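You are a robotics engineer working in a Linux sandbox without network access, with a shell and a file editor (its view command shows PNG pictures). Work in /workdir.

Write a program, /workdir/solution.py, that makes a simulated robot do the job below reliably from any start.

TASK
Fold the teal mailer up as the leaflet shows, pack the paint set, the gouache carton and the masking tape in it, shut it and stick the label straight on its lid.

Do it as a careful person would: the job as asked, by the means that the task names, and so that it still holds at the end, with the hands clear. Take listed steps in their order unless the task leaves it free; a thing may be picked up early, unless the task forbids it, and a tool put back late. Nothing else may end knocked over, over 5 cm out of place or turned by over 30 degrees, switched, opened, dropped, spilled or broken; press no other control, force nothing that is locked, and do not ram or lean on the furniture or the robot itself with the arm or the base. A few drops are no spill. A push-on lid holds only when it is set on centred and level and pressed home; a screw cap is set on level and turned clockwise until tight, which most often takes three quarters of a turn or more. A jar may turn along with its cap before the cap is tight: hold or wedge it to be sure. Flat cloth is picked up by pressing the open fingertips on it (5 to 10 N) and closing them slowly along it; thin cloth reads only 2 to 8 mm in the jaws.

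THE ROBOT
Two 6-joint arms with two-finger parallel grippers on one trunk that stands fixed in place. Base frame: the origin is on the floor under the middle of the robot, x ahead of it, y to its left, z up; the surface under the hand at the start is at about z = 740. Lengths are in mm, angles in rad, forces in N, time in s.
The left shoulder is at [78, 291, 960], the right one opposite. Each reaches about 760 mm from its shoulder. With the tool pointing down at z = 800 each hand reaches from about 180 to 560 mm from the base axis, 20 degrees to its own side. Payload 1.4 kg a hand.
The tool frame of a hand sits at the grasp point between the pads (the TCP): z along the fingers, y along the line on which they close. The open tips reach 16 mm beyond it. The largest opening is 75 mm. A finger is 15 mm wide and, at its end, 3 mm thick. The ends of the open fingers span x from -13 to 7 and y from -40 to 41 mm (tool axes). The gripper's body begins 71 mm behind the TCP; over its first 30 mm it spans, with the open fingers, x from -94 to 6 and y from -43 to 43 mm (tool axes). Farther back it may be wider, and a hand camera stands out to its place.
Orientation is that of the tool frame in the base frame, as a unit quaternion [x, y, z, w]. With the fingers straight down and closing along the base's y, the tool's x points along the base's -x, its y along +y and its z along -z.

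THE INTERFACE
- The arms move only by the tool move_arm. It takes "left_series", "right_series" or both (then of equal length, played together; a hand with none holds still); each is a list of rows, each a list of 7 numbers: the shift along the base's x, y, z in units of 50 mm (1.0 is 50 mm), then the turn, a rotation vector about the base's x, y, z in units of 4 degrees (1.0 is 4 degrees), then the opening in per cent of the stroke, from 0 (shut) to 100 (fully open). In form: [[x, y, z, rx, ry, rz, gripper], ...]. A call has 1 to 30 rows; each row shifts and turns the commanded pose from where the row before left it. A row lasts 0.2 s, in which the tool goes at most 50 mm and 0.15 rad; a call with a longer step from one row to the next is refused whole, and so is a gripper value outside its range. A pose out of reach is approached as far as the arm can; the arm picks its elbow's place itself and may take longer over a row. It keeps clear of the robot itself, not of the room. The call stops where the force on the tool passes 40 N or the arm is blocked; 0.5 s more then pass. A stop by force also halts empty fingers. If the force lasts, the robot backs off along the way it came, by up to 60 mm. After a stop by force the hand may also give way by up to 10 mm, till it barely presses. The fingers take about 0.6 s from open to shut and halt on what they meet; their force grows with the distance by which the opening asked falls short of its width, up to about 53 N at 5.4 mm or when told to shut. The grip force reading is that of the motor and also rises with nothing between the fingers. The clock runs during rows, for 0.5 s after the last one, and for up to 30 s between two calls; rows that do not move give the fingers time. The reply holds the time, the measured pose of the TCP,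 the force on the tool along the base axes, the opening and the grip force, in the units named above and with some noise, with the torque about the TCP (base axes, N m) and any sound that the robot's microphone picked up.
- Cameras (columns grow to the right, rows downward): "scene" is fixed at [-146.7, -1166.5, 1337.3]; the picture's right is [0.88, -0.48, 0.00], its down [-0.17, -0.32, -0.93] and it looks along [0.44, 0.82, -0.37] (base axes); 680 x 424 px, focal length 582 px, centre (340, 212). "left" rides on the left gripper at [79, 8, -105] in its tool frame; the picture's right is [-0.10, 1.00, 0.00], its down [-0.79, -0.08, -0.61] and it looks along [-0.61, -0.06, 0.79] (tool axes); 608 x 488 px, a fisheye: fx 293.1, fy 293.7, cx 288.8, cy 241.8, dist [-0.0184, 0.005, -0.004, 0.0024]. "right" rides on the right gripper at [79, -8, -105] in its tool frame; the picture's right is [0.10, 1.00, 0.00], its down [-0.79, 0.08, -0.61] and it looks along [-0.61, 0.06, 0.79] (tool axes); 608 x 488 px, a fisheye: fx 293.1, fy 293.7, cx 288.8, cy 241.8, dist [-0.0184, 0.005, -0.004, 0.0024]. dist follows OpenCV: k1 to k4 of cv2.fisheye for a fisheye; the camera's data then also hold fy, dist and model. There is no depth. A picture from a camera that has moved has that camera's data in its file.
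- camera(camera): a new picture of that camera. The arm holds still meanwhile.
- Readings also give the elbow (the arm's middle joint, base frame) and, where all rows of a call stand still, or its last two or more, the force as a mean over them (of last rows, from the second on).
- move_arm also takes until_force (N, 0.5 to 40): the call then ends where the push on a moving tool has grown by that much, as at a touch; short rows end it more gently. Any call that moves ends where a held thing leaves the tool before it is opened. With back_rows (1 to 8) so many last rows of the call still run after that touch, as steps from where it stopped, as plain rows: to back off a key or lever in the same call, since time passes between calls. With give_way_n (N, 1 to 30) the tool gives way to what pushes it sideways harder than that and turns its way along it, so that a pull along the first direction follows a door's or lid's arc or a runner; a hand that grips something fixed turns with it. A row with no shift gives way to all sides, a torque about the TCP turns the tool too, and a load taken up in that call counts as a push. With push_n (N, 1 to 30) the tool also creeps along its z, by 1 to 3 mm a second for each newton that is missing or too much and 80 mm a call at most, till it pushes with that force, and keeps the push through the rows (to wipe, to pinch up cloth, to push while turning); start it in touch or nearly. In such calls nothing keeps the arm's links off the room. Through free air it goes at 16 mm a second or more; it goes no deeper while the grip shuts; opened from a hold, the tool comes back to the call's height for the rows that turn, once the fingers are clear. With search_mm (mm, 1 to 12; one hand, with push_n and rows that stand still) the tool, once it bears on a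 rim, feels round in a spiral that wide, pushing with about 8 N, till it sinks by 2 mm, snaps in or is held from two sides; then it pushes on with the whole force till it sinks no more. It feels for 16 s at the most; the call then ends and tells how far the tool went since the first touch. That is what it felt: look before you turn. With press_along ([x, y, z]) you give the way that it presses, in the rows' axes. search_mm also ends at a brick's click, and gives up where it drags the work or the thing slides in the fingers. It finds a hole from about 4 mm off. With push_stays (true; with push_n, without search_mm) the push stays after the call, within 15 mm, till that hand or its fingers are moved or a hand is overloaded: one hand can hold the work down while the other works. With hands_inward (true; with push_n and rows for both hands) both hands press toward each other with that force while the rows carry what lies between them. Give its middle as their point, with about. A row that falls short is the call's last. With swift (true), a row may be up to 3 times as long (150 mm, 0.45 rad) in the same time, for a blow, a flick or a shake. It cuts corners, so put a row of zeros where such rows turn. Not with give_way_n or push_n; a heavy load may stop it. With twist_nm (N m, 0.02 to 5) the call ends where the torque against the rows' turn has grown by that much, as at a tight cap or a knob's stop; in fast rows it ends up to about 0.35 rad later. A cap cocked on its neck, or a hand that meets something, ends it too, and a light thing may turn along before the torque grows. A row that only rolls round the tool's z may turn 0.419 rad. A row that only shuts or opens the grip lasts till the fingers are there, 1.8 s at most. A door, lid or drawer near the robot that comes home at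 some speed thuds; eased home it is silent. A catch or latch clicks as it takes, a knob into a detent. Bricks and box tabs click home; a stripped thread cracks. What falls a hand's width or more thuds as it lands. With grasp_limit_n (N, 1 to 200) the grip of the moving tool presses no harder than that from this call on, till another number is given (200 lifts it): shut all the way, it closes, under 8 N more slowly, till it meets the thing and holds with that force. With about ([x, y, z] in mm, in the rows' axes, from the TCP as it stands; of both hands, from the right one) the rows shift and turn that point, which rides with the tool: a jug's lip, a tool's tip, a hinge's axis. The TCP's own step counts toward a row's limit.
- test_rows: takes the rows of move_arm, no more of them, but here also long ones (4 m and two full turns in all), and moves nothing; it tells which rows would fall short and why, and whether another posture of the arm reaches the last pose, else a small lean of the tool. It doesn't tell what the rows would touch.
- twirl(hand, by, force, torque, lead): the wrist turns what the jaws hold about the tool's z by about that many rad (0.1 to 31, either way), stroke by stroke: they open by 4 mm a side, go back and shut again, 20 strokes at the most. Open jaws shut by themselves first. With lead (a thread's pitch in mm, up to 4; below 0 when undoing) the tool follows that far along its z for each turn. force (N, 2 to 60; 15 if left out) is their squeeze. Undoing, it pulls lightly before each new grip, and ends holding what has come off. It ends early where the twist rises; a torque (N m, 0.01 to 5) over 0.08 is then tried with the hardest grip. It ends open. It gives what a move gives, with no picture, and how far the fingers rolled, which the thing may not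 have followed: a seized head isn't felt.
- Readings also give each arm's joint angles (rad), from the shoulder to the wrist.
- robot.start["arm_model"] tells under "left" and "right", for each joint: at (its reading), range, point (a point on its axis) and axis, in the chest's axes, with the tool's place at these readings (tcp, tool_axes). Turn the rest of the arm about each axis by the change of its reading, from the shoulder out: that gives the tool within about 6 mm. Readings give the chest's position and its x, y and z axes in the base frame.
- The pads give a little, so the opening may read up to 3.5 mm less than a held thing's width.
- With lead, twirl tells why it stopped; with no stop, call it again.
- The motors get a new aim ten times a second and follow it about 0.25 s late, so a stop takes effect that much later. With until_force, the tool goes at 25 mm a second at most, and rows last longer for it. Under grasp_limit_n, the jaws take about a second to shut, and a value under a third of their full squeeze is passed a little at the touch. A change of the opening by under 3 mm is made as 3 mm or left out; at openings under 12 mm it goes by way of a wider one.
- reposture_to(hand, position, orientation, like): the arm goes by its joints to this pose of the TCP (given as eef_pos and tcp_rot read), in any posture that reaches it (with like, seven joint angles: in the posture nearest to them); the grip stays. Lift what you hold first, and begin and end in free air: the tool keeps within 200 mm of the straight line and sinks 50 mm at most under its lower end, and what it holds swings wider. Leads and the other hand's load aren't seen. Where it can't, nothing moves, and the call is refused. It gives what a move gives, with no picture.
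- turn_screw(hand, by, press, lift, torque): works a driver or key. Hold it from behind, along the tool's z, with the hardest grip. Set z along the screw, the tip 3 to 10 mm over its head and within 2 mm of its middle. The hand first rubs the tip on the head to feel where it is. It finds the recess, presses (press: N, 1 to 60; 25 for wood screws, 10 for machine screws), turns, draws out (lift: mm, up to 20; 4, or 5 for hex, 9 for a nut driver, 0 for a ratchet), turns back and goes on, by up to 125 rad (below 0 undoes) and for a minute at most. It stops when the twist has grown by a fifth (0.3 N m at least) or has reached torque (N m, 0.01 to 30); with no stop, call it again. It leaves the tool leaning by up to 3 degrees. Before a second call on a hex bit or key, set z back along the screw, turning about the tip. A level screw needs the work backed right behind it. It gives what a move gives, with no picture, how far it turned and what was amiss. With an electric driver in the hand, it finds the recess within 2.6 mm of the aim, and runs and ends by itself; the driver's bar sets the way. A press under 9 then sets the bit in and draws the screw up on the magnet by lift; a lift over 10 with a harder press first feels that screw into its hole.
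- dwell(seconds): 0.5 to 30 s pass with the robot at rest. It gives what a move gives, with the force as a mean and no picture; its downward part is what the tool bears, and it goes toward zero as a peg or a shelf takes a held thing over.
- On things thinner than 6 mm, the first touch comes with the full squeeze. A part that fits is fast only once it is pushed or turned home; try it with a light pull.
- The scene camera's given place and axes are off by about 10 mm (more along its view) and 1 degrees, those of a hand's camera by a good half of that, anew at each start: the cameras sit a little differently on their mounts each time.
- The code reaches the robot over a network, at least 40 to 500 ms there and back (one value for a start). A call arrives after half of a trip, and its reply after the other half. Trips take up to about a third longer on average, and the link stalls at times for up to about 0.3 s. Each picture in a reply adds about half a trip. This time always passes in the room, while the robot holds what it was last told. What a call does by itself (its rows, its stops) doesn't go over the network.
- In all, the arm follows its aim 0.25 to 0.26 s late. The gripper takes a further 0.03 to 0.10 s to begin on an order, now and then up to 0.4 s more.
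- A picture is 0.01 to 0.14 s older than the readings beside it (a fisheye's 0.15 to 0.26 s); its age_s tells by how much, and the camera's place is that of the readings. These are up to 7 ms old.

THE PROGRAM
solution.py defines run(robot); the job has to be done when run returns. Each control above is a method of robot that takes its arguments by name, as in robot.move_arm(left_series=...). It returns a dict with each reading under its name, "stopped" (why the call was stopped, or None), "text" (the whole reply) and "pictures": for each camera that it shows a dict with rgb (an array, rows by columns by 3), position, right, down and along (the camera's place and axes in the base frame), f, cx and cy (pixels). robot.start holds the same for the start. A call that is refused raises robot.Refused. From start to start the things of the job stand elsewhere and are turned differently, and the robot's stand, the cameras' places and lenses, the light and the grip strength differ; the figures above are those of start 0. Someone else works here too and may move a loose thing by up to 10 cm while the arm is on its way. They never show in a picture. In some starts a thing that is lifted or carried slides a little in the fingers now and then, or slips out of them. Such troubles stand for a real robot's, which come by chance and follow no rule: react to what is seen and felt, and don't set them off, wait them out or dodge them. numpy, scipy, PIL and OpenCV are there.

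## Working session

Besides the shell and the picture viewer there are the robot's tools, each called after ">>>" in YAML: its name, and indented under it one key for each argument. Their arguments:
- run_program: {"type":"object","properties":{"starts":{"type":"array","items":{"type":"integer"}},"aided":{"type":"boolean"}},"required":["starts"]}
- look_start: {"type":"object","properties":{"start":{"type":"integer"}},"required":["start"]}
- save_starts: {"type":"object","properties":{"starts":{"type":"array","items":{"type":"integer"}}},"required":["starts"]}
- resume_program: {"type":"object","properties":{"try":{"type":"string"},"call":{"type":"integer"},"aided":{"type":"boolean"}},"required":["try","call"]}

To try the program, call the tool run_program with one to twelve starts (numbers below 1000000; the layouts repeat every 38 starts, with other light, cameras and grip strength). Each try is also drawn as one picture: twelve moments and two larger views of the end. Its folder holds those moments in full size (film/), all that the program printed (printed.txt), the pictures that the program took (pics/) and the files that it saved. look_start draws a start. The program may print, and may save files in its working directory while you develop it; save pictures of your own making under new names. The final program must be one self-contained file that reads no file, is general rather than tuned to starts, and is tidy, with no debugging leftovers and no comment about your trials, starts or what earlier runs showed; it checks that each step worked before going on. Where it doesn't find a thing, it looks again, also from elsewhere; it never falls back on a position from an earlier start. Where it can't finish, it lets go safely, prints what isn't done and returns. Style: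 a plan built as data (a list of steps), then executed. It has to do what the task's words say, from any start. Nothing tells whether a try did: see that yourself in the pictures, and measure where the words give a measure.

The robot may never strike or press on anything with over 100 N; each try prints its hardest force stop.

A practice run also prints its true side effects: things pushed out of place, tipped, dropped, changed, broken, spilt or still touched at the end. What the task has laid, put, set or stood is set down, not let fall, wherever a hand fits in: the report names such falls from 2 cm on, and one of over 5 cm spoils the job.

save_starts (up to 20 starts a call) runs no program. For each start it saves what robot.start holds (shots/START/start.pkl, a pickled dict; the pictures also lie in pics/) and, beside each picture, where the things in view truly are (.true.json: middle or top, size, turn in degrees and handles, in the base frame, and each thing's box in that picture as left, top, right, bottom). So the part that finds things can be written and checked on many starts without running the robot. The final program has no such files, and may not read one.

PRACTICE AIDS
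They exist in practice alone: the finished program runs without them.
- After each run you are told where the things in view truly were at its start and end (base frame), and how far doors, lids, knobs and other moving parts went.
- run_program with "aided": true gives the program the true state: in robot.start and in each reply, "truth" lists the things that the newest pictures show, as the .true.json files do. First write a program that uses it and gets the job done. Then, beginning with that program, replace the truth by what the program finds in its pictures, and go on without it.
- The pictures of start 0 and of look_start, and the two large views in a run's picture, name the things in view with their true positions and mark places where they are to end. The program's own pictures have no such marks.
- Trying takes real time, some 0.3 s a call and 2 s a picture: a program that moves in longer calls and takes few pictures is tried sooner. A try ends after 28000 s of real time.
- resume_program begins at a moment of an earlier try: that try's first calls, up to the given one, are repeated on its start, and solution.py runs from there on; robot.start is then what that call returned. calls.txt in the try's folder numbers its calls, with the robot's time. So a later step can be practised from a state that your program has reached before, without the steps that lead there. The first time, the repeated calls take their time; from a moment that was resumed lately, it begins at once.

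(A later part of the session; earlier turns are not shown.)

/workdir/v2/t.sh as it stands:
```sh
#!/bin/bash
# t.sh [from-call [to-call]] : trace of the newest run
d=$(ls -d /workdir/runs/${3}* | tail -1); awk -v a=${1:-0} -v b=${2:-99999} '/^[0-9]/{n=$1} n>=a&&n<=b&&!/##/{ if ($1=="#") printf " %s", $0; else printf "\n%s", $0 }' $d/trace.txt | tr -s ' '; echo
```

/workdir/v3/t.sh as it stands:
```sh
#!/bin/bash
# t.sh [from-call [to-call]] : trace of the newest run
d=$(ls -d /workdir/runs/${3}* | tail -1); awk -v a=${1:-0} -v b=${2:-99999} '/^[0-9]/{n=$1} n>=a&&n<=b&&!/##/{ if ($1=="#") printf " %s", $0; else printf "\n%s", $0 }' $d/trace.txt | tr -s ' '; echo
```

```bash
cd /workdir/v3 && ./t.sh 251 400 132 | cut -c1-220; ls ../runs | tail -15; grep -n "def .*ear\|def roll\|def tip_\|def scoop\|def hold" ../v2/y1.py
```

```text
254 L -93,24,79 e1,-1,1 w46 | 
255 L -95,38,29 e-1,0,-2 w46 | 
256 L -90,38,31 e-0,1,1 w9 !BEl | BEl=92
257 L -89,34,28 e1,3,3 f0,0,-3 w3 !BEl | FEl=91 BEl=90 ba=68 @=(409,75,742,-88,0)
258 L -87,25,16 e3,-2,-2 f0,0,-7 w3 !BEl | ba=92 # SEE 1,1,-1 li=-17/-21
260 L -90,22,15 e0,-5,-3 f0,0,-4 w3 !BEl,FEl | BEl=89 @=(409,75,741,-88,0) # SEE 1,1,-1 li=-18/-21
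262 L -88,25,17 e2,-1,-2 f0,0,-1 w3 !BEl | BEl=90 @=(410,74,742,-89,1) # SEE 1,-1,-0 li=-17/-21
264 L -85,36,24 e5,9,6 f0,0,2 w3 !BEl | BEl=93 ba=90 @=(418,72,747,-92,5) # SEE 2,-8,0 ba=86/90 li=-11/-21 fl=-5/-1
266 L -91,19,15 e-1,-7,-3 f0,0,-5 w2 !FEl,BEl | BEl=88 ba=92 @=(410,70,741,-88,0)
267 L -93,21,16 e-2,-5,-2 f0,0,-5 w2 !BEl | Ol=4 BEl=87 @=(410,70,748,-88,4)
268 R 235,-14,30 e0,-1,0 w0 | 
269 R 222,-4,17 e0,1,1 w0 | 
270 R 206,-2,8 e10,3,-2 w0 | Or=-1 @=(411,71,748,-88,4)
271 L -93,22,16 e-3,-4,-3 f1,0,-5 w2 !BEl R 202,-2,10 e6,3,-1 f-0,-0,1 w0 | Ol=1 BEl=88 Or=6 Tr=4 Ir=3 @=(412,74,741,-89,0)
272 R 82,-3,93 e1,2,-1 f-2,-0,-1 w0 | Or=90 Tr=15 Ir=8 @=(413,74,741,-89,0)
273 R 83,-2,76 e-9,3,10 f-2,-0,-3 w38 | Tr=38 Ir=13 @=(412,74,741,-89,0)
274 R 76,-2,64 e-8,3,10 f-3,-0,-5 w36 | Tr=66 Ir=15
275 R 76,-2,57 e-5,3,14 f-3,-0,-6 w36 | BEr=91 Tr=67 Ir=33
276 R 75,-6,37 e-4,-1,1 f-3,-0,-5 w34 !Or,Tr | BEr=90 Tr=64 Ir=73
277 R 74,-6,30 e-4,-1,1 f-3,-0,-4 w32 !Or,Tr,FEr | Tr=66 Ir=82
278 R 76,-5,24 e-6,-0,2 f-2,-0,-3 w28 !Tr,FEr,Or | Ir=90
279 R 89,-4,24 e-1,1,-0 w9 !Or,Tr,Ir | FEr=90 Tr=67 Ir=113 @=(412,73,741,-89,0)
280 R 85,-3,28 e-5,2,14 f0,0,-12 w9 !Tr,FEr,Ir | @=(412,73,742,-89,0)
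281 R 88,-4,25 e-2,1,11 w9 !Or,Tr,Ir | @=(412,73,741,-89,0)
282 R 86,-3,24 e-4,2,-0 w16 !Or,Tr,FEr | Tr=62 Ir=108 @=(413,73,741,-89,0)
283 R 89,-3,24 e-1,2,0 w10 !Or,Ir,Tr | Tr=63 Ir=116 @=(413,73,742,-89,0)
284 R 88,-6,12 e-2,-1,-2 f0,0,-12 w10 !Or,Tr,FEr | Tr=64 @=(412,72,741,-89,0)
285 R 90,-6,10 e0,-1,-4 w10 !Ir,Tr,Or | @=(412,72,742,-89,0)
286 R 90,-5,22 e-0,0,-2 w16 !Ir,Or,Tr | BEl=87 Tr=59 Ir=113 @=(414,70,742,-87,0)
287 R 91,-6,21 e1,-1,-3 w10 !Ir,Tr,Or | Tr=60 Ir=119 @=(414,70,742,-88,0)
288 R 89,-7,16 e-1,-2,2 f0,0,-12 w9 !Or,Tr,Ir | Tr=62 Ir=118 @=(413,70,741,-88,0)
289 R 93,-7,12 e3,-2,-2 w9 !FEr,Tr,Ir | @=(413,70,742,-88,0)
290 R 92,-6,21 e2,-1,-3 w16 !Ir,Tr | BEl=86 Tr=58 Ir=113 @=(415,69,742,-87,0)
291 R 84,-2,21 e-4,3,7 w30 !Or,Tr | Or=88 BEr=89 Tr=54 Ir=102 @=(416,69,741,-86,0)
292 R 89,-38,75 e1,0,-0 w30 | BEl=92 Or=53 Tr=39 Ir=72 @=(405,75,741,-93,0)
293 R 91,-4,74 e1,1,2 w0 | Or=47 Ir=71 @=(406,74,741,-93,0)
294 R 89,-5,66 e-1,0,4 f0,0,-8 w0 | FEr=89 Or=45 Tr=42 Ir=81
295 R 93,-14,79 e3,1,1 w0 | Tr=38 Ir=71
296 R 188,-19,201 e3,2,0 w0 | 
297 L -92,25,17 e-2,-1,-1 w2 !BEl | ba=91 @=(408,74,743,-94,1)
298 L -90,28,19 e0,2,-0 w34 | BEl=93 ba=78 @=(408,74,741,-94,0)
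299 L -89,-11,77 e1,0,-1 w34 | 
300 L -185,-31,200 e-0,-1,-2 w0 | # SEE 3,-1,-0 Tr=52/38 Ir=55/71 t1.0 # ACT 9 roll_wall 1 # SEE 1,-1,-0 fl=2/-1 Tr=52/38 Ir=55/71
303 L -93,5,66 e1,-3,-2 w46 | 
304 L -93,33,25 e1,3,1 w46 | 
305 L -89,31,24 e1,2,1 w15 | 
306 L -90,28,21 e-0,-0,0 f0,0,-3 w2 !BEl | Ol=0 BEl=90 ba=81 @=(408,74,742,-94,0)
307 L -88,25,15 e2,-1,-3 f0,0,-7 w2 !BEl | ba=90 # SEE 1,-2,-0 li=-17/-21 Tr=52/38 Ir=55/71
309 L -90,25,16 e0,-1,-3 f0,0,-5 w2 !BEl | @=(407,74,741,-94,0)
310 R 121,-31,86 e0,-3,0 w75 | @=(407,74,742,-94,0)
311 R 98,-5,49 e1,0,1 w75 | 
312 R 85,-15,60 e-3,-10,8 f-3,-0,-12 w24 | Ol=1 FEl=92 BEl=96 FEr=92 Or=73 BEr=92 Tr=36 Ir=86 @=(401,84,742,-98,0)
313 R 82,-15,53 e-2,-10,-1 f-3,-0,-5 w37 !Ir,Tr | BEl=95 FEr=91 Or=70 BEr=90 Tr=40 Ir=81 @=(401,84,741,-98,0)
314 R 75,-15,52 e-6,-10,9 f-3,-0,-6 w34 !Tr,Ir | FEr=112 Or=79 Tr=28 Ir=94
315 R 68,-8,55 e0,0,0 w26 | Ol=0 BEl=96 FEr=110 Or=82 Tr=2 Ir=119 @=(406,93,742,-97,0) HALT5
316 L -102,28,15 e-12,1,-3 f0,0,-5 w3 !BEl R 62,-10,27 e-16,-5,-9 f-3,-0,-5 w34 !Or,Ir,Tr | FEr=89 Or=88 BEr=89 Tr=28 Ir=120 @=(406,92,741,-97,0)
317 R 60,-13,18 e-19,-8,-10 f-3,-0,-4 w34 !FEr,Or,Tr | Tr=29 Ir=122 @=(405,92,741,-97,0)
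318 R 63,-13,13 e-19,-8,-9 f-2,-0,-3 w26 !FEr,Or,Tr | FEr=90 Or=90 BEr=90 Tr=31 Ir=128
319 R 80,-5,15 e-10,-0,-9 w16 !FEr,Tr,Ir | Ol=1 FEl=91 BEl=92 Tr=43 Ir=127 @=(408,81,743,-95,1)
320 R 80,-6,12 e-10,-1,-2 f0,0,-12 w9 !Or,Ir,Tr | Tr=58 Ir=121 @=(407,81,741,-95,0)
321 R 83,-6,8 e-7,-1,-6 w9 !Tr,Ir,FEr | Tr=59
322 R 82,-4,17 e-8,1,-7 w16 !FEr,Tr,Or | BEl=90 Tr=50 @=(410,79,742,-93,0)
323 R 85,-6,17 e-5,-1,-7 w9 !FEr,Tr,Ir | Tr=57 Ir=122
324 R 82,-6,12 e-8,-1,-2 f0,0,-12 w9 !Or,Tr,Ir | Tr=60 Ir=119 @=(409,79,741,-93,0)
325 R 84,-6,8 e-6,-1,-6 w9 !FEr,Tr,Ir | 
326 R 84,-3,17 e-6,2,-7 w16 !Or,Tr,FEr | BEl=88 Tr=52 @=(412,77,742,-91,0)
327 R 86,-7,16 e-4,-2,-8 w9 !FEr,Tr,Or | BEl=89 Tr=59 Ir=121 @=(411,78,741,-92,0)
328 R 83,-7,12 e-7,-2,-2 f0,0,-12 w9 !FEr,Tr,Ir | Tr=60 Ir=119
329 R 86,-8,9 e-4,-3,-5 w9 !FEr,Tr,Or | 
330 R 85,-6,15 e-5,-1,-9 w16 !Or,Tr,FEr | BEl=88 Tr=51 Ir=120 @=(413,77,742,-91,0)
331 R 81,-5,11 e-7,-0,-3 w30 !Or,Tr | Or=89 Tr=48 Ir=113 @=(413,77,741,-90,0)
332 R 88,-41,66 e-0,-3,-10 w30 | BEl=92 FEr=89 Or=68 BEr=89 Tr=33 Ir=80 @=(405,81,741,-95,0)
333 R 88,-8,66 e-2,-3,-6 w0 | BEl=91 Or=54 Tr=34 Ir=82 @=(407,80,741,-94,0)
334 R 85,-8,65 e-5,-3,3 f0,0,-8 w0 | Or=53 Tr=35 Ir=86
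335 R 92,-19,68 e2,-4,-10 w0 | Or=51 Tr=33 Ir=79 @=(407,80,742,-94,0)
336 R 187,-15,194 e1,-3,-7 w0 | ba=91
338 L -94,25,17 e-4,-1,-2 w2 !BEl | BEl=92 ba=90 @=(408,80,743,-95,2)
339 L -94,26,19 e-4,-0,0 w34 | ba=78 Ir=75 @=(408,79,741,-95,0)
340 L -95,-10,78 e-5,1,1 w34 | 
341 L -187,-38,202 e-5,1,1 w0 | Tr=32 # SEE 1,-1,-0 Tr=53/32 Ir=-45/75
126_start4
127_start0
127_start10
127_start11
127_start13
127_start16
127_start25
127_start33
127_start6
128_start11
128_start13
129_start11
130_start11
131_start11
132_start11
37:def ear(j,near,side,wall,top=172):
49:    def at(a,f=0): return spot(('back ear',1),{'back':a,('back ear',1):90},31,56.5+15)[0]*[0,1,1]+[90,0,0],lean(0,np.interp(a,[60,90],[15,33])),-f*Z
53:def stand(j,near):
61:def scoop(a,b,c,tilt,force,d=20,y=-5):
72:def roll(j,side):
96:def roll(j,side):
202:    def rear(y,z,pitch,push): return np.array([-10,y,z])-turn(X,pitch)@Y*37.5,turn(X,pitch)@aim(0,18,180),-Z*push,75
```

```bash
cd /workdir/v2 && sed -n 44,125p y1.py; cd ../v3; ./t.sh 195 252 128_start11 | cut -c1-200
```

```text
    p,R,_=at(b0-20); near.go(p+([40,0,0] if y>0 else [0,-12,0]),R,110,back=0,grip=0)
    near.move((p,R),*[at(b,np.interp(b,[0,170],[1,3])) for b in np.linspace(b0,top,8)],step=10,rest=2); note(SPY.state(True))
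    p,R,_=at(135); near.move(at(top),at(135),(p+[10,0,45],R),step=12,rest=1); A[name,side]=88
def drag(j,hand,side):
    hand.work_with(TIP); A=j.mailer.angles; wall=A['back']
    def at(a,f=0): return spot(('back ear',1),{'back':a,('back ear',1):90},31,56.5+15)[0]*[0,1,1]+[90,0,0],lean(0,np.interp(a,[60,90],[15,33])),-f*Z
    p,R,_=at(wall); hand.go(p+[7,0,0],R,110,back=50,grip=46)
    hand.move((p,R),grip=0,rest=7,grasp_limit_n=8)
    hand.move(at(wall,1),at((wall+90)/2,4),at(92,7),step=4,rest=1); hand.push(-7*Z,grasp_limit_n=200,rest=3); hand.push(-14*Z); A['back']=90
def stand(j,near):
    R=lean(0,16); near.work_with(TIP)
    near.go(np.array([45,-95,45.]),R,110,back=0,grip=0)
    near.move(([45,-85,42],R),([45,-62,42],R,3*Y),step=6,rest=2); near.move(([45,-62,42],R),([45,-80,42],R),([45,-90,80],R),step=8)
def chain(a,b,c,r,y=-10,name='inner'):
    return spot((name,1),{('outer',1):a,('top',1):b,('inner',1):c},r,y)
def fork(x,z,w,tilt,f=(0,0,0),y=-5,fw=28):
    R=lean(tilt,fw); return np.array([x,y,z])+w/2*np.array([cos(tilt),0,-sin(tilt)]),R,np.array(f,float),w
def scoop(a,b,c,tilt,force,d=20,y=-5):
    e,n,up=chain(a,b,c,53,y); s=max(a+b+c,99-tilt)
    back=np.array([cos(s),0,sin(s)]); return e-d*back-3*np.cross(back,Y),lean(tilt,25),n*force
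def under(j,side):
    near,far=j.hands(side); p,R=far.goal(); T=about(np.array([-93,0,0.]),turn(Y,-6))
    far.move((apply(T,p),T[:3,:3]@R,-6*Z),step=8,rest=2); Rn=lean(38,25)
    near.go(np.array([222,-5,14.]),Rn,110,back=20,grip=0)
    near.move(([222,-5,8],Rn),([192,-5,8],Rn,-X),step=5,rest=2)
    j.rig.move({**far.way((p,R,-14*Z)),**near.way(scoop(10,6,4,40,.7))},step=6,rest=2); ck('under')
    for s in ((22,11,6,44,1.2),(38,15,8,46,1.5),(55,18,8,46,1.5),(72,20,8,44,2),(88,22,9,42,2)): near.move(scoop(*s),step=8)
    ck('up')
def roll(j,side):
    near,far=j.hands(side)
    for s in ((70,80,45,36,(-2,0,-1)),(58,68,53,32,(-2.5,0,-2)),(52,58,48,24,(-3,0,-3)),(53,45,43,14,(-3,0,-4)),(57,35,38,6,(-3,0,-4)),(65,28,30,2,(-3,0,-4)),(75,26,20,0,(-2,0,-3)),(85,26,10,0,(-1,0,-1))):
        near.move(fork(*s),step=5,rest=1)
    near.move(fork(85,26,10,0)[:2],grip=0,rest=3); ck('shut')
def reach(h,p,R,push=ZERO,tol=2,most=4,n=3,**k):
    f=np.zeros(3); p=np.array(p,float)
    for _ in range(n):
        h.move((p,R,push+f),rest=1,**k); lag=p-h.tip()
        if norm(lag)<tol: break
        f=f+np.linalg.solve(h.axes().T@h.arm.give()@h.axes(),lag)*.8; f*=min(1,most/norm(f))
    return lag
def pinch(j,side,over=110):
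    _,h=j.hands(-side); h.go(PIN,PR,over,back=45,grip=36); h.move((PIN,PR),grip=0,rest=4); h.push(-15*Z); j.mailer.angles['front']=90
def unpinch(j,side):
    _,h=j.hands(-side); h.move((PIN,PR),step=8); h.move((PIN,PR),grip=36,rest=3); h.move((PIN+[-25,0,60],PR),(PIN+[-110,0,70],PR))
def under(j,side):
    near,far=j.hands(side); p,R=far.goal(); T=about(np.array([-93,0,0.]),turn(Y,-5))
    far.move((apply(T,p),T[:3,:3]@R,-6*Z),step=8,rest=2); Rn=lean(42,25)
    near.go(np.array([222,-5,16.]),Rn,110,back=20,grip=0)
    near.move(([222,-5,11],Rn),([196,-5,10],Rn),step=5,rest=1)
    j.rig.move({**far.way((p,R,-14*Z)),**near.way(scoop(10,6,4,42,.7))},step=6,rest=2); ck('under')
    for s in ((22,11,6,44,1.2),(38,15,8,46,1.5),(55,18,8,46,1.5),(72,20,8,44,2),(88,22,9,42,2)): near.move(scoop(*s),step=8)
    ck('up')
def roll(j,side):
    near,far=j.hands(side); R=lean(0,28)
    for s in ((70,80,45,36,(-2,0,-1)),(58,68,53,32,(-2.5,0,-2)),(52,58,48,24,(-3,0,-3)),(53,45,43,14,(-3,0,-4)),(57,33,38,6,(-3,0,-4)),(63,22,32,2,(-3,0,-4)),(68,13,30,0,(-2,0,-3))):
        near.move(fork(*s),step=5,rest=1)
    near.move(([90,-5,13],R,-2*Z),grip=0,rest=5); ck('shut')
    near.move(([88,-5,13],R),grip=36,rest=2); near.withdraw(70); near.move(([90,-5,72],R),grip=0,rest=3)
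    near.move(([90,-5,62],R,-2*Z),([90,-5,62],R,-8*Z),rest=2); near.move(([90,-5,62],R),([90,-15,78],R)); ck('latched')
WALL=np.array([90,-5,28.]); WR=lean(0,25)
def clamp(j,side):
    h,_=j.hands(side); h.go(WALL,WR,back=50,grip=40); h.move((WALL,WR),grip=0,rest=4); h.push(-12*Z)
def shove(j,hand,end):
    m=j.mailer; p,R=hand.goal(); start=m.frame; stops=[]
    for t in np.linspace(0,1,5):
        m.frame=blend(start,end,t); stops+=hand.way((p,R,-Z))[hand.arm]
    j.rig.move({hand.arm:stops},step=12,rest=2); hand.push(-12*Z)
def let_go(h,w=36,d=70): h.move(h.goal(),step=8); h.move(h.goal(),grip=w,rest=3); h.withdraw(d)
def topgrip(j,side):
    A=j.mailer.angles; _,h=j.hands(-side); p,n,up=spot('flap',A,18,-30); R=aim(0,25,180)
    h.go(p+n*1.5,R,260,back=50,grip=60); h.move((p+n*1.5,R),grip=0,rest=5)
    A['lid']=80-A['back']; A['flap']=10; q=spot('flap',A,18,-30)[0]-1.5*Y
    h.move((q,R),step=8,rest=1); h.push(-12*spot('lid',A,50,0)[2])
def stroke(hand,stops,force,most):
    forces=np.array([force,0.])
    for k,(p,n,u,R) in enumerate(stops+stops[-1:]*3):
        hand.move((p,R,forces@[n,u]),step=8); lag=np.array([n,u])@(p-hand.tip()); ways=np.array([n,u])@hand.axes().T; note(forces,lag)
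        if k>=len(stops)-1 and (lag[0]<1.5 or forces[0]==most): break
        forces+=np.clip(.8*np.linalg.solve(ways@hand.arm.give()@ways.T,lag),-2,3)
        forces[0]=np.clip(forces[0],0,most); forces[1]=np.clip(forces[1],-.4*forces[0],.4*forces[0])
def wing(j,side,top=172):
    near,far=j.hands(side); A=j.mailer.angles; near.work_with(TIP)

195 L 3,24,33 e3,3,-0 f-0,-10,-9 w0 | BEl=-7 BEr=-7 GAP34/8
196 L 3,24,33 e3,3,-0 f-0,-10,-9 w0 | GAP34/8
197 L -1,260,69 e-1,0,-1 w0 | BEl=-1 ba=77 li=-21 BEr=-1
198 R 0,-44,109 e0,-2,-2 w0 | fl=-2
199 L -142,340,206 e-1,0,1 w0 | 
200 R -16,-186,201 e2,-1,-0 w0 | # SEE 0,2,-0 fl=4/-2 # STEP6 turn the mailer to face the robot FEl=-38 BEl=-1 FEr=-38 fr=88 ba=77 li=-21 BEr=-1 fl=-2 @=(397,-16,741,-2,0)
202 L -33,184,201 e-0,-0,-1 w0 | # SEE 0,2,-0 fl=5/-2 # ACT 6 turn_to_face
204 R -111,-321,206 e2,-1,1 w0 | 
205 L -55,-59,72 e-1,-3,-1 w36 | 
206 L -36,-56,31 e-1,0,-1 w36 | 
207 L -36,-57,31 e-1,-0,-1 w2 !fr | fr=90 ba=76 @=(397,-15,742,-2,0)
208 L -35,-56,31 e0,0,-1 f0,0,-1 w2 !fr | ba=67 @=(400,75,741,-90,0)
209 L -33,-54,32 e2,2,0 w2 !fr | fr=89 @=(402,75,742,-89,0)
210 L -34,-54,32 e1,2,0 w36 | @=(402,75,741,-89,0)
211 L -145,-59,99 e-0,-2,-3 w36 | 
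212 L -185,-25,199 e-0,0,-2 w0 | fl=-1
213 R 186,-23,203 e1,2,2 w0 | # SEE -1,-1,-1 fl=2/-1 # STEP7 fold the right ears in FEl=-38 BEl=-1 FEr=-38 fr=89 ba=67 li=-21 BEr=-1 fl=-1 @=(402,75,741,-89,0) # SEE -1,2,-1 fl=2/-1 # ACT 7 fold_ears 
216 L -53,-57,71 e1,-0,-2 w36 | 
217 L -35,-57,31 e-0,-1,-1 w36 | 
218 L -35,-58,31 e-0,-1,-1 w2 !fr | fr=90 @=(402,75,742,-89,0)
219 L -34,-56,32 e1,0,0 f0,0,-15 w2 !fr | # SEE -1,1,-1
221 R 97,-107,29 e1,1,-0 w0 | 
222 R 60,-42,30 e4,2,1 f-0,-3,-0 w0 | FEr=172
223 R 81,-26,75 e1,0,1 w0 | FEr=92
224 R 160,94,19 e2,2,3 w0 | 
225 R 58,68,40 e3,12,9 f-0,3,-1 w0 | ba=50 BEr=159
226 R 58,68,40 e3,12,9 f-0,3,-1 w0 | 
227 R 81,39,82 e1,-0,-2 w0 | ba=58 BEr=90
228 R 186,-25,201 e1,2,-0 w0 | 
229 L -34,-54,32 e1,1,0 w2 !fr | @=(404,74,742,-89,1)
230 L -33,-52,33 e2,3,1 w36 | ba=59 @=(405,74,741,-89,0)
231 L -146,-55,101 e-1,0,-1 w36 | 
232 L -187,-26,199 e-1,-2,-3 w0 | # SEE 1,2,-1 fl=2/-1 # STEP8 fold the left ears in FEl=-38 BEl=-1 FEr=92 fr=90 ba=59 li=-21 BEr=90 fl=-1 @=(405,74,741,-89,0) # SEE -1,1,-0 # ACT 8 fold_ears -1
235 R 58,-56,74 e4,1,1 w36 | 
236 R 37,-54,34 e2,2,2 w36 | 
237 R 36,-54,34 e1,3,2 w2 !fr | @=(408,74,742,-89,0)
238 R 34,-53,38 e-1,4,6 f0,0,-15 w2 | @=(408,73,742,-89,0) # SEE -2,1,0
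240 L -96,-106,28 e0,1,-1 w0 !FEl | 
241 L -59,-43,29 e-4,1,-0 f0,-3,-0 w0 !FEl | FEl=172 @=(408,74,742,-89,0)
242 L -80,-27,73 e-0,-1,-1 w0 | FEl=92
243 L -158,94,8 e0,-0,-3 w0 | 
244 L -58,67,35 e-2,7,3 f0,3,-2 w0 | BEl=168 ba=53 @=(408,73,741,-89,0)
245 L -58,67,35 e-2,7,3 f0,3,-2 w0 | 
246 L -80,44,85 e0,-0,-1 w0 | BEl=96 ba=58 @=(408,73,742,-89,0)
247 L -185,-23,200 e1,-1,-1 w0 | BEl=95
248 R 35,-58,34 e0,1,2 w2 !fr | @=(408,74,742,-89,0)
249 R 36,-57,34 e1,2,2 w37 | @=(408,74,741,-89,0)
250 R 148,-57,102 e3,3,-0 w37 | 
251 R 186,-27,204 e1,3,3 w0 | # SEE -0,1,-0 fl=2/-1 # STEP9 raise and roll the right wall FEl=92 BEl=95 FEr=92 fr=90 ba=58 li=-21 BEr=90 fl=-1 @=(408,74,741,-89,0) # SEE 1,2,-0 fl=3/-1 # ACT 9 roll_wa
```

```bash
cd /workdir; ls runs/132_start11 runs/132_start11/film; cat v3/d2.py | sed -n 1,70p
```

```text
runs/132_start11:
calls.txt
ck_9.0.pkl
ck_9.1.pkl
ck_9.2.pkl
cks.txt
film
film.png
pics
pics.pkl
printed.txt
solution.py
trace.txt

runs/132_start11/film:
00_558s.png
01_589s.png
02_589s.png
03_620s.png
04_620s.png
05_653s.png
06_653s.png
07_688s.png
08_688s.png
09_727s.png
10_727s.png
11_746s.png


# ---------------------------------------------------------------- room on the table

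CELL = 10
FLOOR_PLAN = np.stack([*np.mgrid[100:860:CELL, -700:800:CELL], np.full((76, 150), TABLE)], -1)
FEEDER = block(120, 142, 0) + [0, 38, 0]        # with the label that stands out from it, in the label's frame
LABEL_HEIGHT = 75.0


def cells_of(points):
    return (points - FLOOR_PLAN[0, 0])[..., :2] / CELL


def covered_by(*shapes):
    """The cells of the floor plan that lie in the convex hull of one of these sets of points."""
    cells = np.zeros(FLOOR_PLAN.shape[:2], np.uint8)
    for points in shapes:
        cv2.fillConvexPoly(cells, cv2.convexHull(np.int32(cells_of(points)[:, ::-1] + 0.5)), 1)
    return cells > 0


class Clearance:
    """Tells how far points lie from some cells of the floor plan; below zero inside them."""

    def __init__(self, taken):
        self.field = CELL * (ndimage.distance_transform_edt(~taken) - ndimage.distance_transform_edt(taken) + taken - 0.5)

    def __call__(self, points):
        return ndimage.map_coordinates(self.field, np.moveaxis(cells_of(points), -1, 0), order=1, mode='nearest')


class Room:
    """The table top: where its near edge runs, and how far a point is from what has to stay as it stands."""

    def __init__(self, pictures, loose, feeder):
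        wood = np.zeros(FLOOR_PLAN.shape[:2], bool)
        for picture in pictures:
            mask, uv = np.float32(COLOURS['table'](*tints(picture))), np.float32(picture.project(FLOOR_PLAN))
            wood |= cv2.remap(cv2.blur(mask, (3, 3)), uv[..., 0], uv[..., 1], cv2.INTER_LINEAR) > 0.7
        top = np.uint8(ndimage.binary_opening(wood, np.ones((3, 3))) | covered_by(*loose))
        groups, _ = ndimage.label(cv2.morphologyEx(top, cv2.MORPH_CLOSE, np.ones((5, 5))))
        top = groups == np.bincount(groups[groups > 0]).argmax()
        self.edge = FLOOR_PLAN[0, 0, 0] + CELL * np.median((top & wood).argmax(0)[(top & wood).any(0)])
        self.clear = Clearance(~top & (FLOOR_PLAN[..., 0] > self.edge + 35) | covered_by(feeder))

    def station(self, yaw, wish, xs, ys, envelope):
        """The frame, near a wished place, in which the points of an envelope are clear."""
        places = np.array([(x, y, TABLE) for x in range(*xs, 5) for y in range(*ys, 5)])
        crowding = np.maximum(12 - self.clear(places[:, None] + envelope @ turn(Z, yaw).T), 0)
        cost = norm(places[:, :2] - wish, axis=1) + 5 * crowding.max(1) + crowding.sum(1) / 2
        return on_table(*places[cost.argmin(), :2], yaw)


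def area(x0, x1, y0, y1):
    """Points that fill a rectangle."""
    xs, ys = (np.linspace(a, b, int(b - a) // 25 + 2) for a, b in ((x0, x1), (y0, y1)))
    return np.array([(x, y, 0) for x in xs for y in ys])


# The mailer's stations: its yaw, the wished place, the reach of the arms in x and y, and the room it and the hands need.
SIDEWAYS = (0, (390, -20), (370, 430), (-70, 45), np.r_[RIM[::4], area(-100, 70, -200, -110)])
FACING = (-90, (400, 30), (370, 430), (-20, 150), np.r_[area(-200, 305, -90, 90), area(-127, 127, 0, 165)])
CLOSING = (-82, (390, 0), (375, 405), (-20, 40), area(-130, 160, -110, 150))

# Nooks in the blank's outline in which a fingertip can stand: the place, and the way out.
NOOKS = {'front': ((147, -62, 0), (0.8, -0.6, 0)), 'back': ((147, 62, 0), (0.8, 0.6, 0)),
         'wing': ((106, 116, 0), (1, 0.3, 0)), 'flap': ((84, 220, 0), (0.7, 0.7, 0))}
PAIRS = np.array([(np.array([NOOKS['front'], NOOKS[name]]) * [[[side, 1, 1]], [[-side, 1, 1]]])[::order]
                  for name in ('back', 'wing', 'flap') for side in SIDES for order in SIDES])
```

View /workdir/runs/132_start11/film.png

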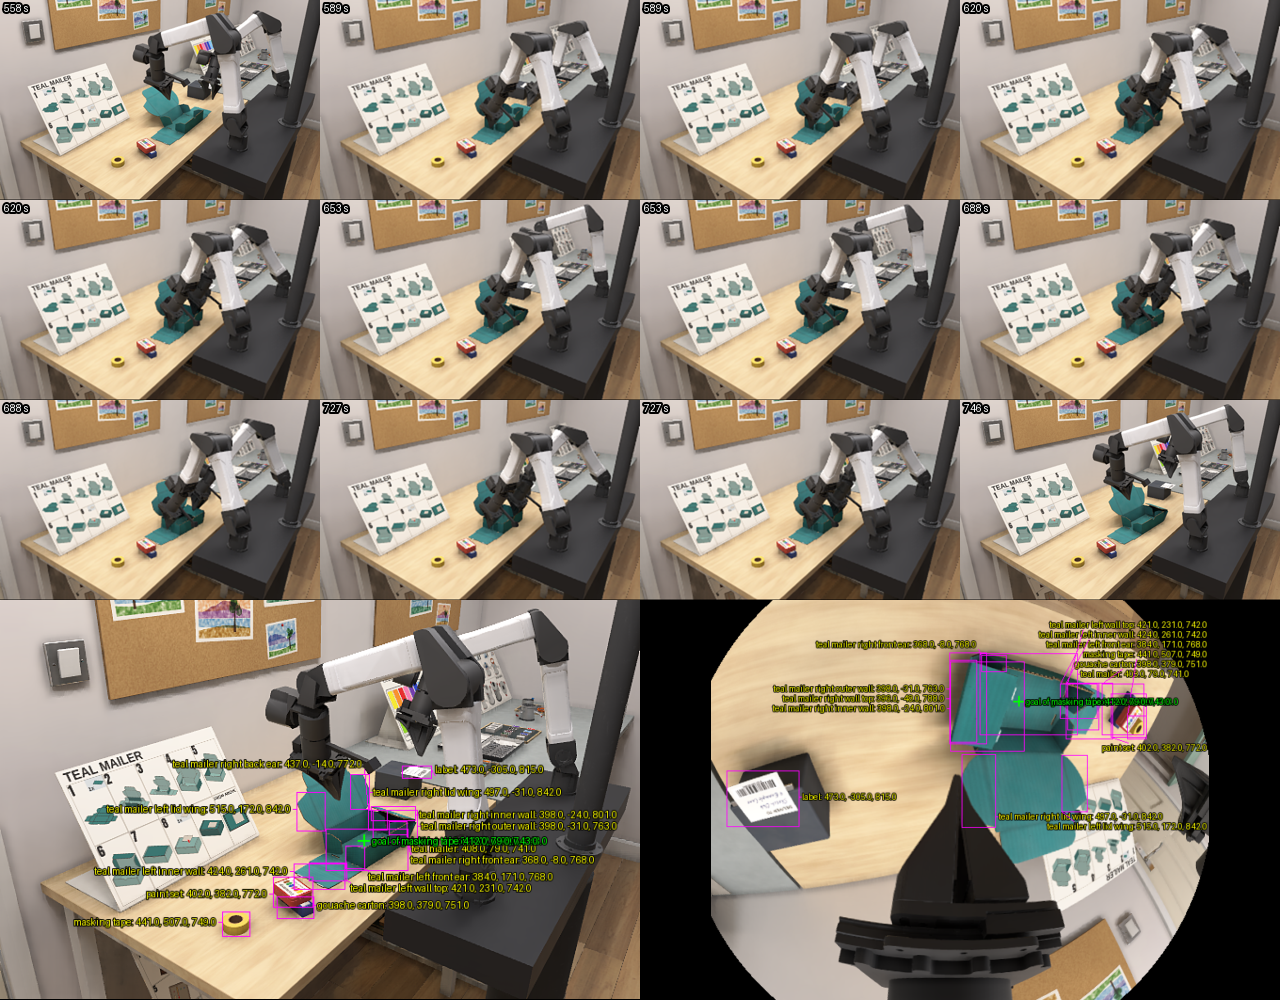

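```bash
cd /workdir/v3; ./t.sh 182 197 128_start11 | cut -c1-150; for r in 128_start11 129 130 131; do echo == $r; grep -n -A22 "^def hold_back_ear" $(ls -d ../runs/$r*|tail -1)/solution.py | grep "hand.move\|hand.push\|lean" | cut -c1-170; ./t.sh 255 282 $r | grep "^[0-9]* L\|Tr=\|click" | cut -c1-130 | head -16; done
```

```text
182 L 0,243,167 e0,-0,-0 w40 | ba=32 fl=1
183 L -1,290,70 e-2,0,0 w0 | 
184 L 2,93,28 e2,2,-5 w0 !li,Wr | ba=39 li=8
185 L 2,80,39 e2,-1,-2 f-0,-3,2 w0 | ba=58
186 L 1,72,44 e1,2,-3 f-0,-2,1 w0 | ba=70
187 L 2,59,48 e2,1,-0 f-0,-3,1 w0 | ba=87
188 L 1,47,47 e1,2,0 f-0,-4,-0 w0 | ba=102 li=6
189 L 1,45,44 e1,7,-0 f-0,-4,-1 w0 | ba=106 li=0
190 L 2,37,40 e2,6,-1 f-0,-6,-3 w0 | ba=117 li=-14
191 L 2,32,38 e2,7,1 f-0,-7,-5 w0 | ba=124 li=-24
192 L 2,25,34 e2,4,1 f-0,-8,-7 w0 | BEl=-2 ba=135 li=-37 BEr=-2
193 L 2,24,34 e2,3,1 f-0,-9,-8 w0 | BEl=-4 ba=137 li=-39 BEr=-4
194 L 3,24,33 e3,2,-0 f-0,-10,-9 w0 | BEl=-6 ba=138 li=-40 BEr=-6 GAP34/8
195 L 3,24,33 e3,3,-0 f-0,-10,-9 w0 | BEl=-7 BEr=-7 GAP34/8
196 L 3,24,33 e3,3,-0 f-0,-10,-9 w0 | GAP34/8
197 L -1,260,69 e-1,0,-1 w0 | BEl=-1 ba=77 li=-21 BEr=-1
== 128_start11
1478-        return p * [0, 1, 1] + 90 * X, lean(0, np.interp(angle, [60, 90], [15, 33])), -force * Z
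1483-    hand.move((p, R), grip=0, rest=7, grasp_limit_n=8)
1484-    hand.move(at(angles['back'], 1), at((angles['back'] + 90) / 2, 4), at(92, 7), step=4, rest=1)
1485-    hand.push(-7 * Z, rest=3, grasp_limit_n=200)
1488-    hand.push(-14 * Z)
1492-def hold_side(hand, p=(90, -5, 28), R=lean(0, 25), force=12):
255 L -93,25,80 e1,0,1 w46 | 
256 L -96,36,29 e-2,-1,-2 w46 | 
257 L -90,39,31 e-0,1,1 w12 !BEl | BEl=94
258 L -88,30,24 e2,5,9 f0,0,-7 w3 !BEl | BEl=89 ba=81 @=(410,73,742,-88,0)
259 L -88,30,24 e2,5,9 f0,0,-7 w2 !BEl | 
260 L -87,26,18 e3,1,2 f0,0,-14 w2 !BEl | FEl=91 ba=92 @=(410,73,741,-88,0) # SEE 0,1,-0 li=-17/-21
262 L -91,24,17 e1,0,1 f0,0,-6 w3 !BEl | Ol=4 @=(410,74,748,-88,4)
266 L -88,24,18 e3,1,2 f0,0,-14 w2 !BEl R 201,-2,11 e5,3,0 f-0,0,1 w0 | Ol=1 Or=6 Tr=4 Ir=3 @=(410,74,742,-88,0)
267 R 85,-4,94 e4,1,-0 f-2,0,-1 w0 | Or=90 Tr=12 Ir=9
268 R 80,-4,76 e-8,1,9 f-2,0,-1 w45 | Tr=38 Ir=13 @=(410,74,741,-88,0)
269 R 74,-3,62 e-6,2,8 f-3,0,-2 w54 | Tr=63 Ir=12
270 R 73,-2,54 e-1,3,6 f-3,0,-3 w48 | Tr=67 Ir=28
271 R 72,-1,47 e-2,4,8 f-3,0,-4 w42 | Tr=66 Ir=49
272 R 75,1,37 e0,0,0 w37 !Or,Tr | BEl=90 Or=89 Tr=67 Ir=69 @=(414,74,743,-88,1) HALT5
273 L -89,27,18 e2,3,2 f0,0,-14 w2 !BEl R 73,-1,32 e-2,4,1 f-3,0,-4 w37 !Or,Tr | BEl=89 Tr=69 Ir=72 @=(412,75,741,-88,0)
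274 R 76,-3,22 e-3,2,0 f-3,0,-4 w31 !Or,Tr,FEr | Or=90 Tr=70 Ir=84
== 129
1490-        return p * [0, 1, 1] + 90 * X, lean(0, np.interp(angle, [60, 90], [15, 33])), -force * Z
1495-    hand.move((p, R), grip=0, rest=7, grasp_limit_n=8)
1496-    hand.move(at(angles['back'], 1), at((angles['back'] + 90) / 2, 4), at(92, 7), step=4, rest=1)
1497-    hand.push(-7 * Z, rest=3, grasp_limit_n=200)
1500-    hand.push(-14 * Z)
1504-def hold_side(hand, p=(90, -5, 28), R=lean(0, 25), force=12):
255 L -94,24,79 e0,-1,1 w46 | 
256 L -94,37,29 e-0,-1,-2 w46 | 
257 L -91,39,30 e-1,1,-1 w15 !BEl | 
258 L -87,30,22 e3,5,7 f0,0,-7 w3 !BEl | FEl=91 BEl=90 ba=81 @=(409,74,742,-88,0)
259 L -87,30,22 e3,5,7 f0,0,-7 w2 !BEl | 
260 L -87,26,16 e3,1,0 f0,0,-14 w2 !BEl | BEl=89 ba=92 @=(409,74,741,-88,0) # SEE 1,2,-1 li=-18/-21
262 L -91,24,15 e1,-0,-1 f0,0,-6 w3 !BEl | Ol=4 @=(409,74,748,-88,4)
266 L -88,23,15 e3,-1,-0 f0,0,-14 w2 !BEl R 200,-1,13 e4,4,1 f-0,-0,1 w0 | Ol=1 Or=6 Tr=3 Ir=3 @=(409,74,743,-88,1)
267 R 85,-4,93 e5,1,-1 f-2,-0,-1 w0 | Or=90 Tr=11 Ir=8 @=(410,75,742,-88,0)
268 R 87,-4,70 e-5,1,5 f-2,-0,-3 w38 | Tr=42 Ir=13 @=(410,75,741,-88,0)
269 R 80,-4,62 e-4,1,9 f-3,-0,-5 w36 | Tr=66 Ir=16
270 R 76,-3,54 e-4,2,10 f-3,-0,-6 w36 | Tr=67 Ir=39
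273 R 79,-2,27 e-3,3,5 f-2,-0,-3 w26 !Or,Tr,FEr | Tr=66 Ir=89
274 R 90,-1,26 e-0,4,2 w9 !Or,Ir,Tr | FEr=90 Tr=67 Ir=113
277 R 88,-1,25 e-2,4,1 w16 !Or,Tr,Ir | Tr=64 Ir=108 @=(410,75,742,-88,0)
281 R 87,-0,27 e-3,5,3 w16 !Or,Tr,FEr | Tr=61 Ir=110 @=(410,75,742,-88,0)
== 130
1490-        return p * [0, 1, 1] + 90 * X, lean(0, np.interp(angle, [60, 90], [15, 33])), -force * Z
1495-    hand.move((p, R), grip=0, rest=7, grasp_limit_n=8)
1496-    hand.move(at(angles['back'], 1), at((angles['back'] + 90) / 2, 4), at(92, 7), step=4, rest=1)
1497-    hand.push(-7 * Z, rest=3, grasp_limit_n=200)
1500-    hand.push(-14 * Z)
1501-    (p, R), ease = hand.goal(), about(56.5 * Y, turn(X, -5))         # a wall that leans in would block the rolled one
1502-    hand.move((apply(ease, p), ease[:3, :3] @ R, -11 * Z), rest=1)
1506-def hold_side(hand, p=(90, -5, 28), R=lean(0, 25), force=12):
255 L -94,36,29 e-0,-2,-2 w46 | 
256 L -89,38,31 e1,0,1 w15 !BEl | 
257 L -87,30,23 e3,5,7 f0,0,-7 w3 !BEl | BEl=90 ba=82 @=(409,74,742,-89,0)
258 L -87,30,22 e3,5,6 f0,0,-7 w2 !BEl | 
259 L -87,25,15 e3,0,0 f0,0,-14 w2 !BEl | ba=92 @=(409,74,741,-89,0)
260 L -89,25,14 e1,-2,-4 f0,0,-11 w3 !li,BEl,Wl | BEl=89 li=-23 # SEE 1,2,0 li=-15/-23
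262 L -92,22,14 e0,-3,-5 f0,0,-6 w2 !Wl,BEl,li | Ol=5 FEl=91 @=(409,74,749,-88,5)
266 L -90,22,14 e1,-3,-4 f0,0,-11 w2 !BEl,Wl,li R 199,-2,11 e3,3,0 f-0,-0,1 w0 | Ol=1 BEl=90 Or=7 Tr=4 Ir=3 @=(409,76,742,-88,0)
267 R 84,-4,92 e3,1,-2 f-2,-0,-1 w0 | Or=90 Tr=12 Ir=9
268 R 85,-4,72 e-7,1,6 f-2,0,-3 w38 | Tr=42 Ir=12 @=(409,77,741,-88,0)
269 R 77,-4,61 e-7,1,8 f-3,-0,-5 w36 | Tr=68 Ir=18
272 R 74,-4,31 e-4,1,2 f-3,-0,-4 w33 !Or,Tr,FEr | Tr=69 Ir=76
277 R 86,-2,23 e-4,3,-1 w16 !Or,Tr,FEr | BEl=89 Or=89 Tr=63 Ir=108 @=(410,76,742,-88,0)
279 R 85,-2,18 e-5,3,4 f0,0,-12 w9 !FEr,Tr,Or | Tr=64 @=(409,76,741,-88,0)
281 R 85,-2,24 e-5,3,0 w16 !Or,Tr,FEr | Tr=60 Ir=110 @=(410,76,742,-88,0)
282 R 89,-2,24 e-1,3,-0 w9 !Or,Tr,Ir | Tr=61 Ir=119 @=(409,76,742,-88,0)
== 131
1485-    """Pins the mailer by pulling a back ear down till its wall nearly stands; leaning in, it would block the rolled wall."""
1490-        return p * [0, 1, 1] + 90 * X, lean(0, np.interp(angle, [60, 86], [15, 33])), -force * Z
1495-    hand.move((p, R), grip=0, rest=7, grasp_limit_n=8)
1496-    hand.move(at(angles['back'], 1), at((angles['back'] + 86) / 2, 3), step=4)
1498-        hand.move(at(86, force), step=4, rest=2)
1503-    hand.move(at(86, max(force - 2, 5)), rest=3, grasp_limit_n=200)
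255 L -94,36,29 e0,-1,-2 w46 | 
256 L -90,38,30 e0,0,-1 w15 !BEl | 
257 L -89,33,27 e1,2,2 f0,0,-3 w2 !BEl | FEl=91 BEl=90 ba=68 @=(409,74,742,-89,0)
258 L -88,31,23 e2,4,5 f0,0,-7 w2 !BEl | ba=78 # SEE 0,1,0
260 L -88,25,16 e2,-2,-2 f0,0,-10 w3 !BEl | ba=89 # SEE 0,1,0 li=-18/-21
262 L -87,24,14 e3,-2,-5 f0,0,-13 w2 !BEl | ba=92 @=(409,74,741,-89,0) # SEE 0,1,0 li=-17/-21
264 L -87,24,14 e3,-2,-4 f0,0,-16 w2 !BEl | # SEE 0,1,0 li=-17/-21
266 L -87,23,14 e3,-4,-5 f0,0,-19 w2 !BEl,FEl | # SEE 0,1,0 li=-17/-21
268 L -86,24,14 e4,-3,-5 f0,0,-22 w2 !BEl | # SEE 0,1,0 li=-17/-21
270 L -86,23,14 e4,-3,-5 f0,0,-23 w2 !BEl,FEl | 
271 L -91,25,14 e1,-2,-5 f0,0,-5 w3 !BEl | Ol=4 @=(409,75,748,-89,4)
275 L -87,23,14 e3,-4,-5 f1,-0,-23 w2 !BEl,FEl R 200,0,13 e4,5,2 f-0,0,1 w0 | Ol=1 Or=6 Tr=3 Ir=3 @=(409,76,743,-88,1)
276 R 86,-4,90 e5,1,-4 f-2,0,-1 w0 | Or=90 Tr=11 Ir=8 @=(409,76,742,-88,1)
277 R 86,-4,73 e-6,1,7 f-2,0,-3 w38 | Tr=40 Ir=13 @=(409,76,741,-88,0)
278 R 78,-3,62 e-6,2,9 f-3,0,-5 w36 | Tr=66 Ir=16
279 R 76,-2,55 e-4,3,12 f-3,0,-6 w36 | Tr=68 Ir=36
```

```bash
cd /workdir; for d in $(grep -l -i "click" runs/0[89]*/trace.txt runs/1[01]*/trace.txt 2>/dev/null | tail -3); do echo == $d; grep -i -B13 "click" $d | grep -v "^ *#" | cut -c1-150 | tail -30; done | head -70
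```

```text
== runs/088_start11/trace.txt
216 L -87,-7,77 e1,2,2 w0 | 
217 L -88,-4,67 e0,1,1 w0 | 
218 L -86,-3,64 e2,2,6 f0,0,-2 w0 | Il=98 Tl=81 heard: click, click
== runs/091_start11/trace.txt
243 R 85,-4,70 e-3,1,3 f-2,-0,-1 w45 | Tr=46
244 R 76,-5,57 e-5,0,3 f-2,-0,-2 w53 | Tr=69 @=(408,87,742,-90,0)
245 R 75,-5,49 e1,0,0 f-3,-0,-3 w48 | Tl=85 Tr=88 Ir=11 @=(408,88,742,-90,0)
246 R 75,-5,41 e2,0,1 f-3,-0,-4 w42 | Tr=100 Ir=18 @=(408,88,741,-90,0)
247 R 79,-3,34 e0,0,0 w37 | Tl=86 Tr=99 Ir=34 @=(411,87,743,-90,1) HALT5
248 L -85,2,32 e5,7,4 f0,0,-14 w9 !Tl,Il,Ol R 76,-3,32 e1,2,1 f-3,-0,-4 w37 !Or | Ir=35 @=(410,88,741,-90,0)
249 R 79,-4,23 e0,1,2 f-3,-0,-4 w32 !Or,Tr | Ir=50
250 R 80,-4,15 e-3,1,2 f-2,-0,-3 w30 !Or,Tr,FEr | Ir=58
251 R 91,-3,16 e1,2,3 f0,0,-2 w9 !Or,Ir,Tr | Tr=72 Ir=108 @=(410,89,741,-90,0)
252 R 85,-4,16 e-3,1,3 w36 | Tr=79 Ir=100 @=(410,89,742,-90,0)
253 R 86,-41,73 e-2,-3,-2 w36 | Tr=80 Ir=99
254 R 86,-6,71 e-4,-1,-1 w0 |  heard: click, click
```

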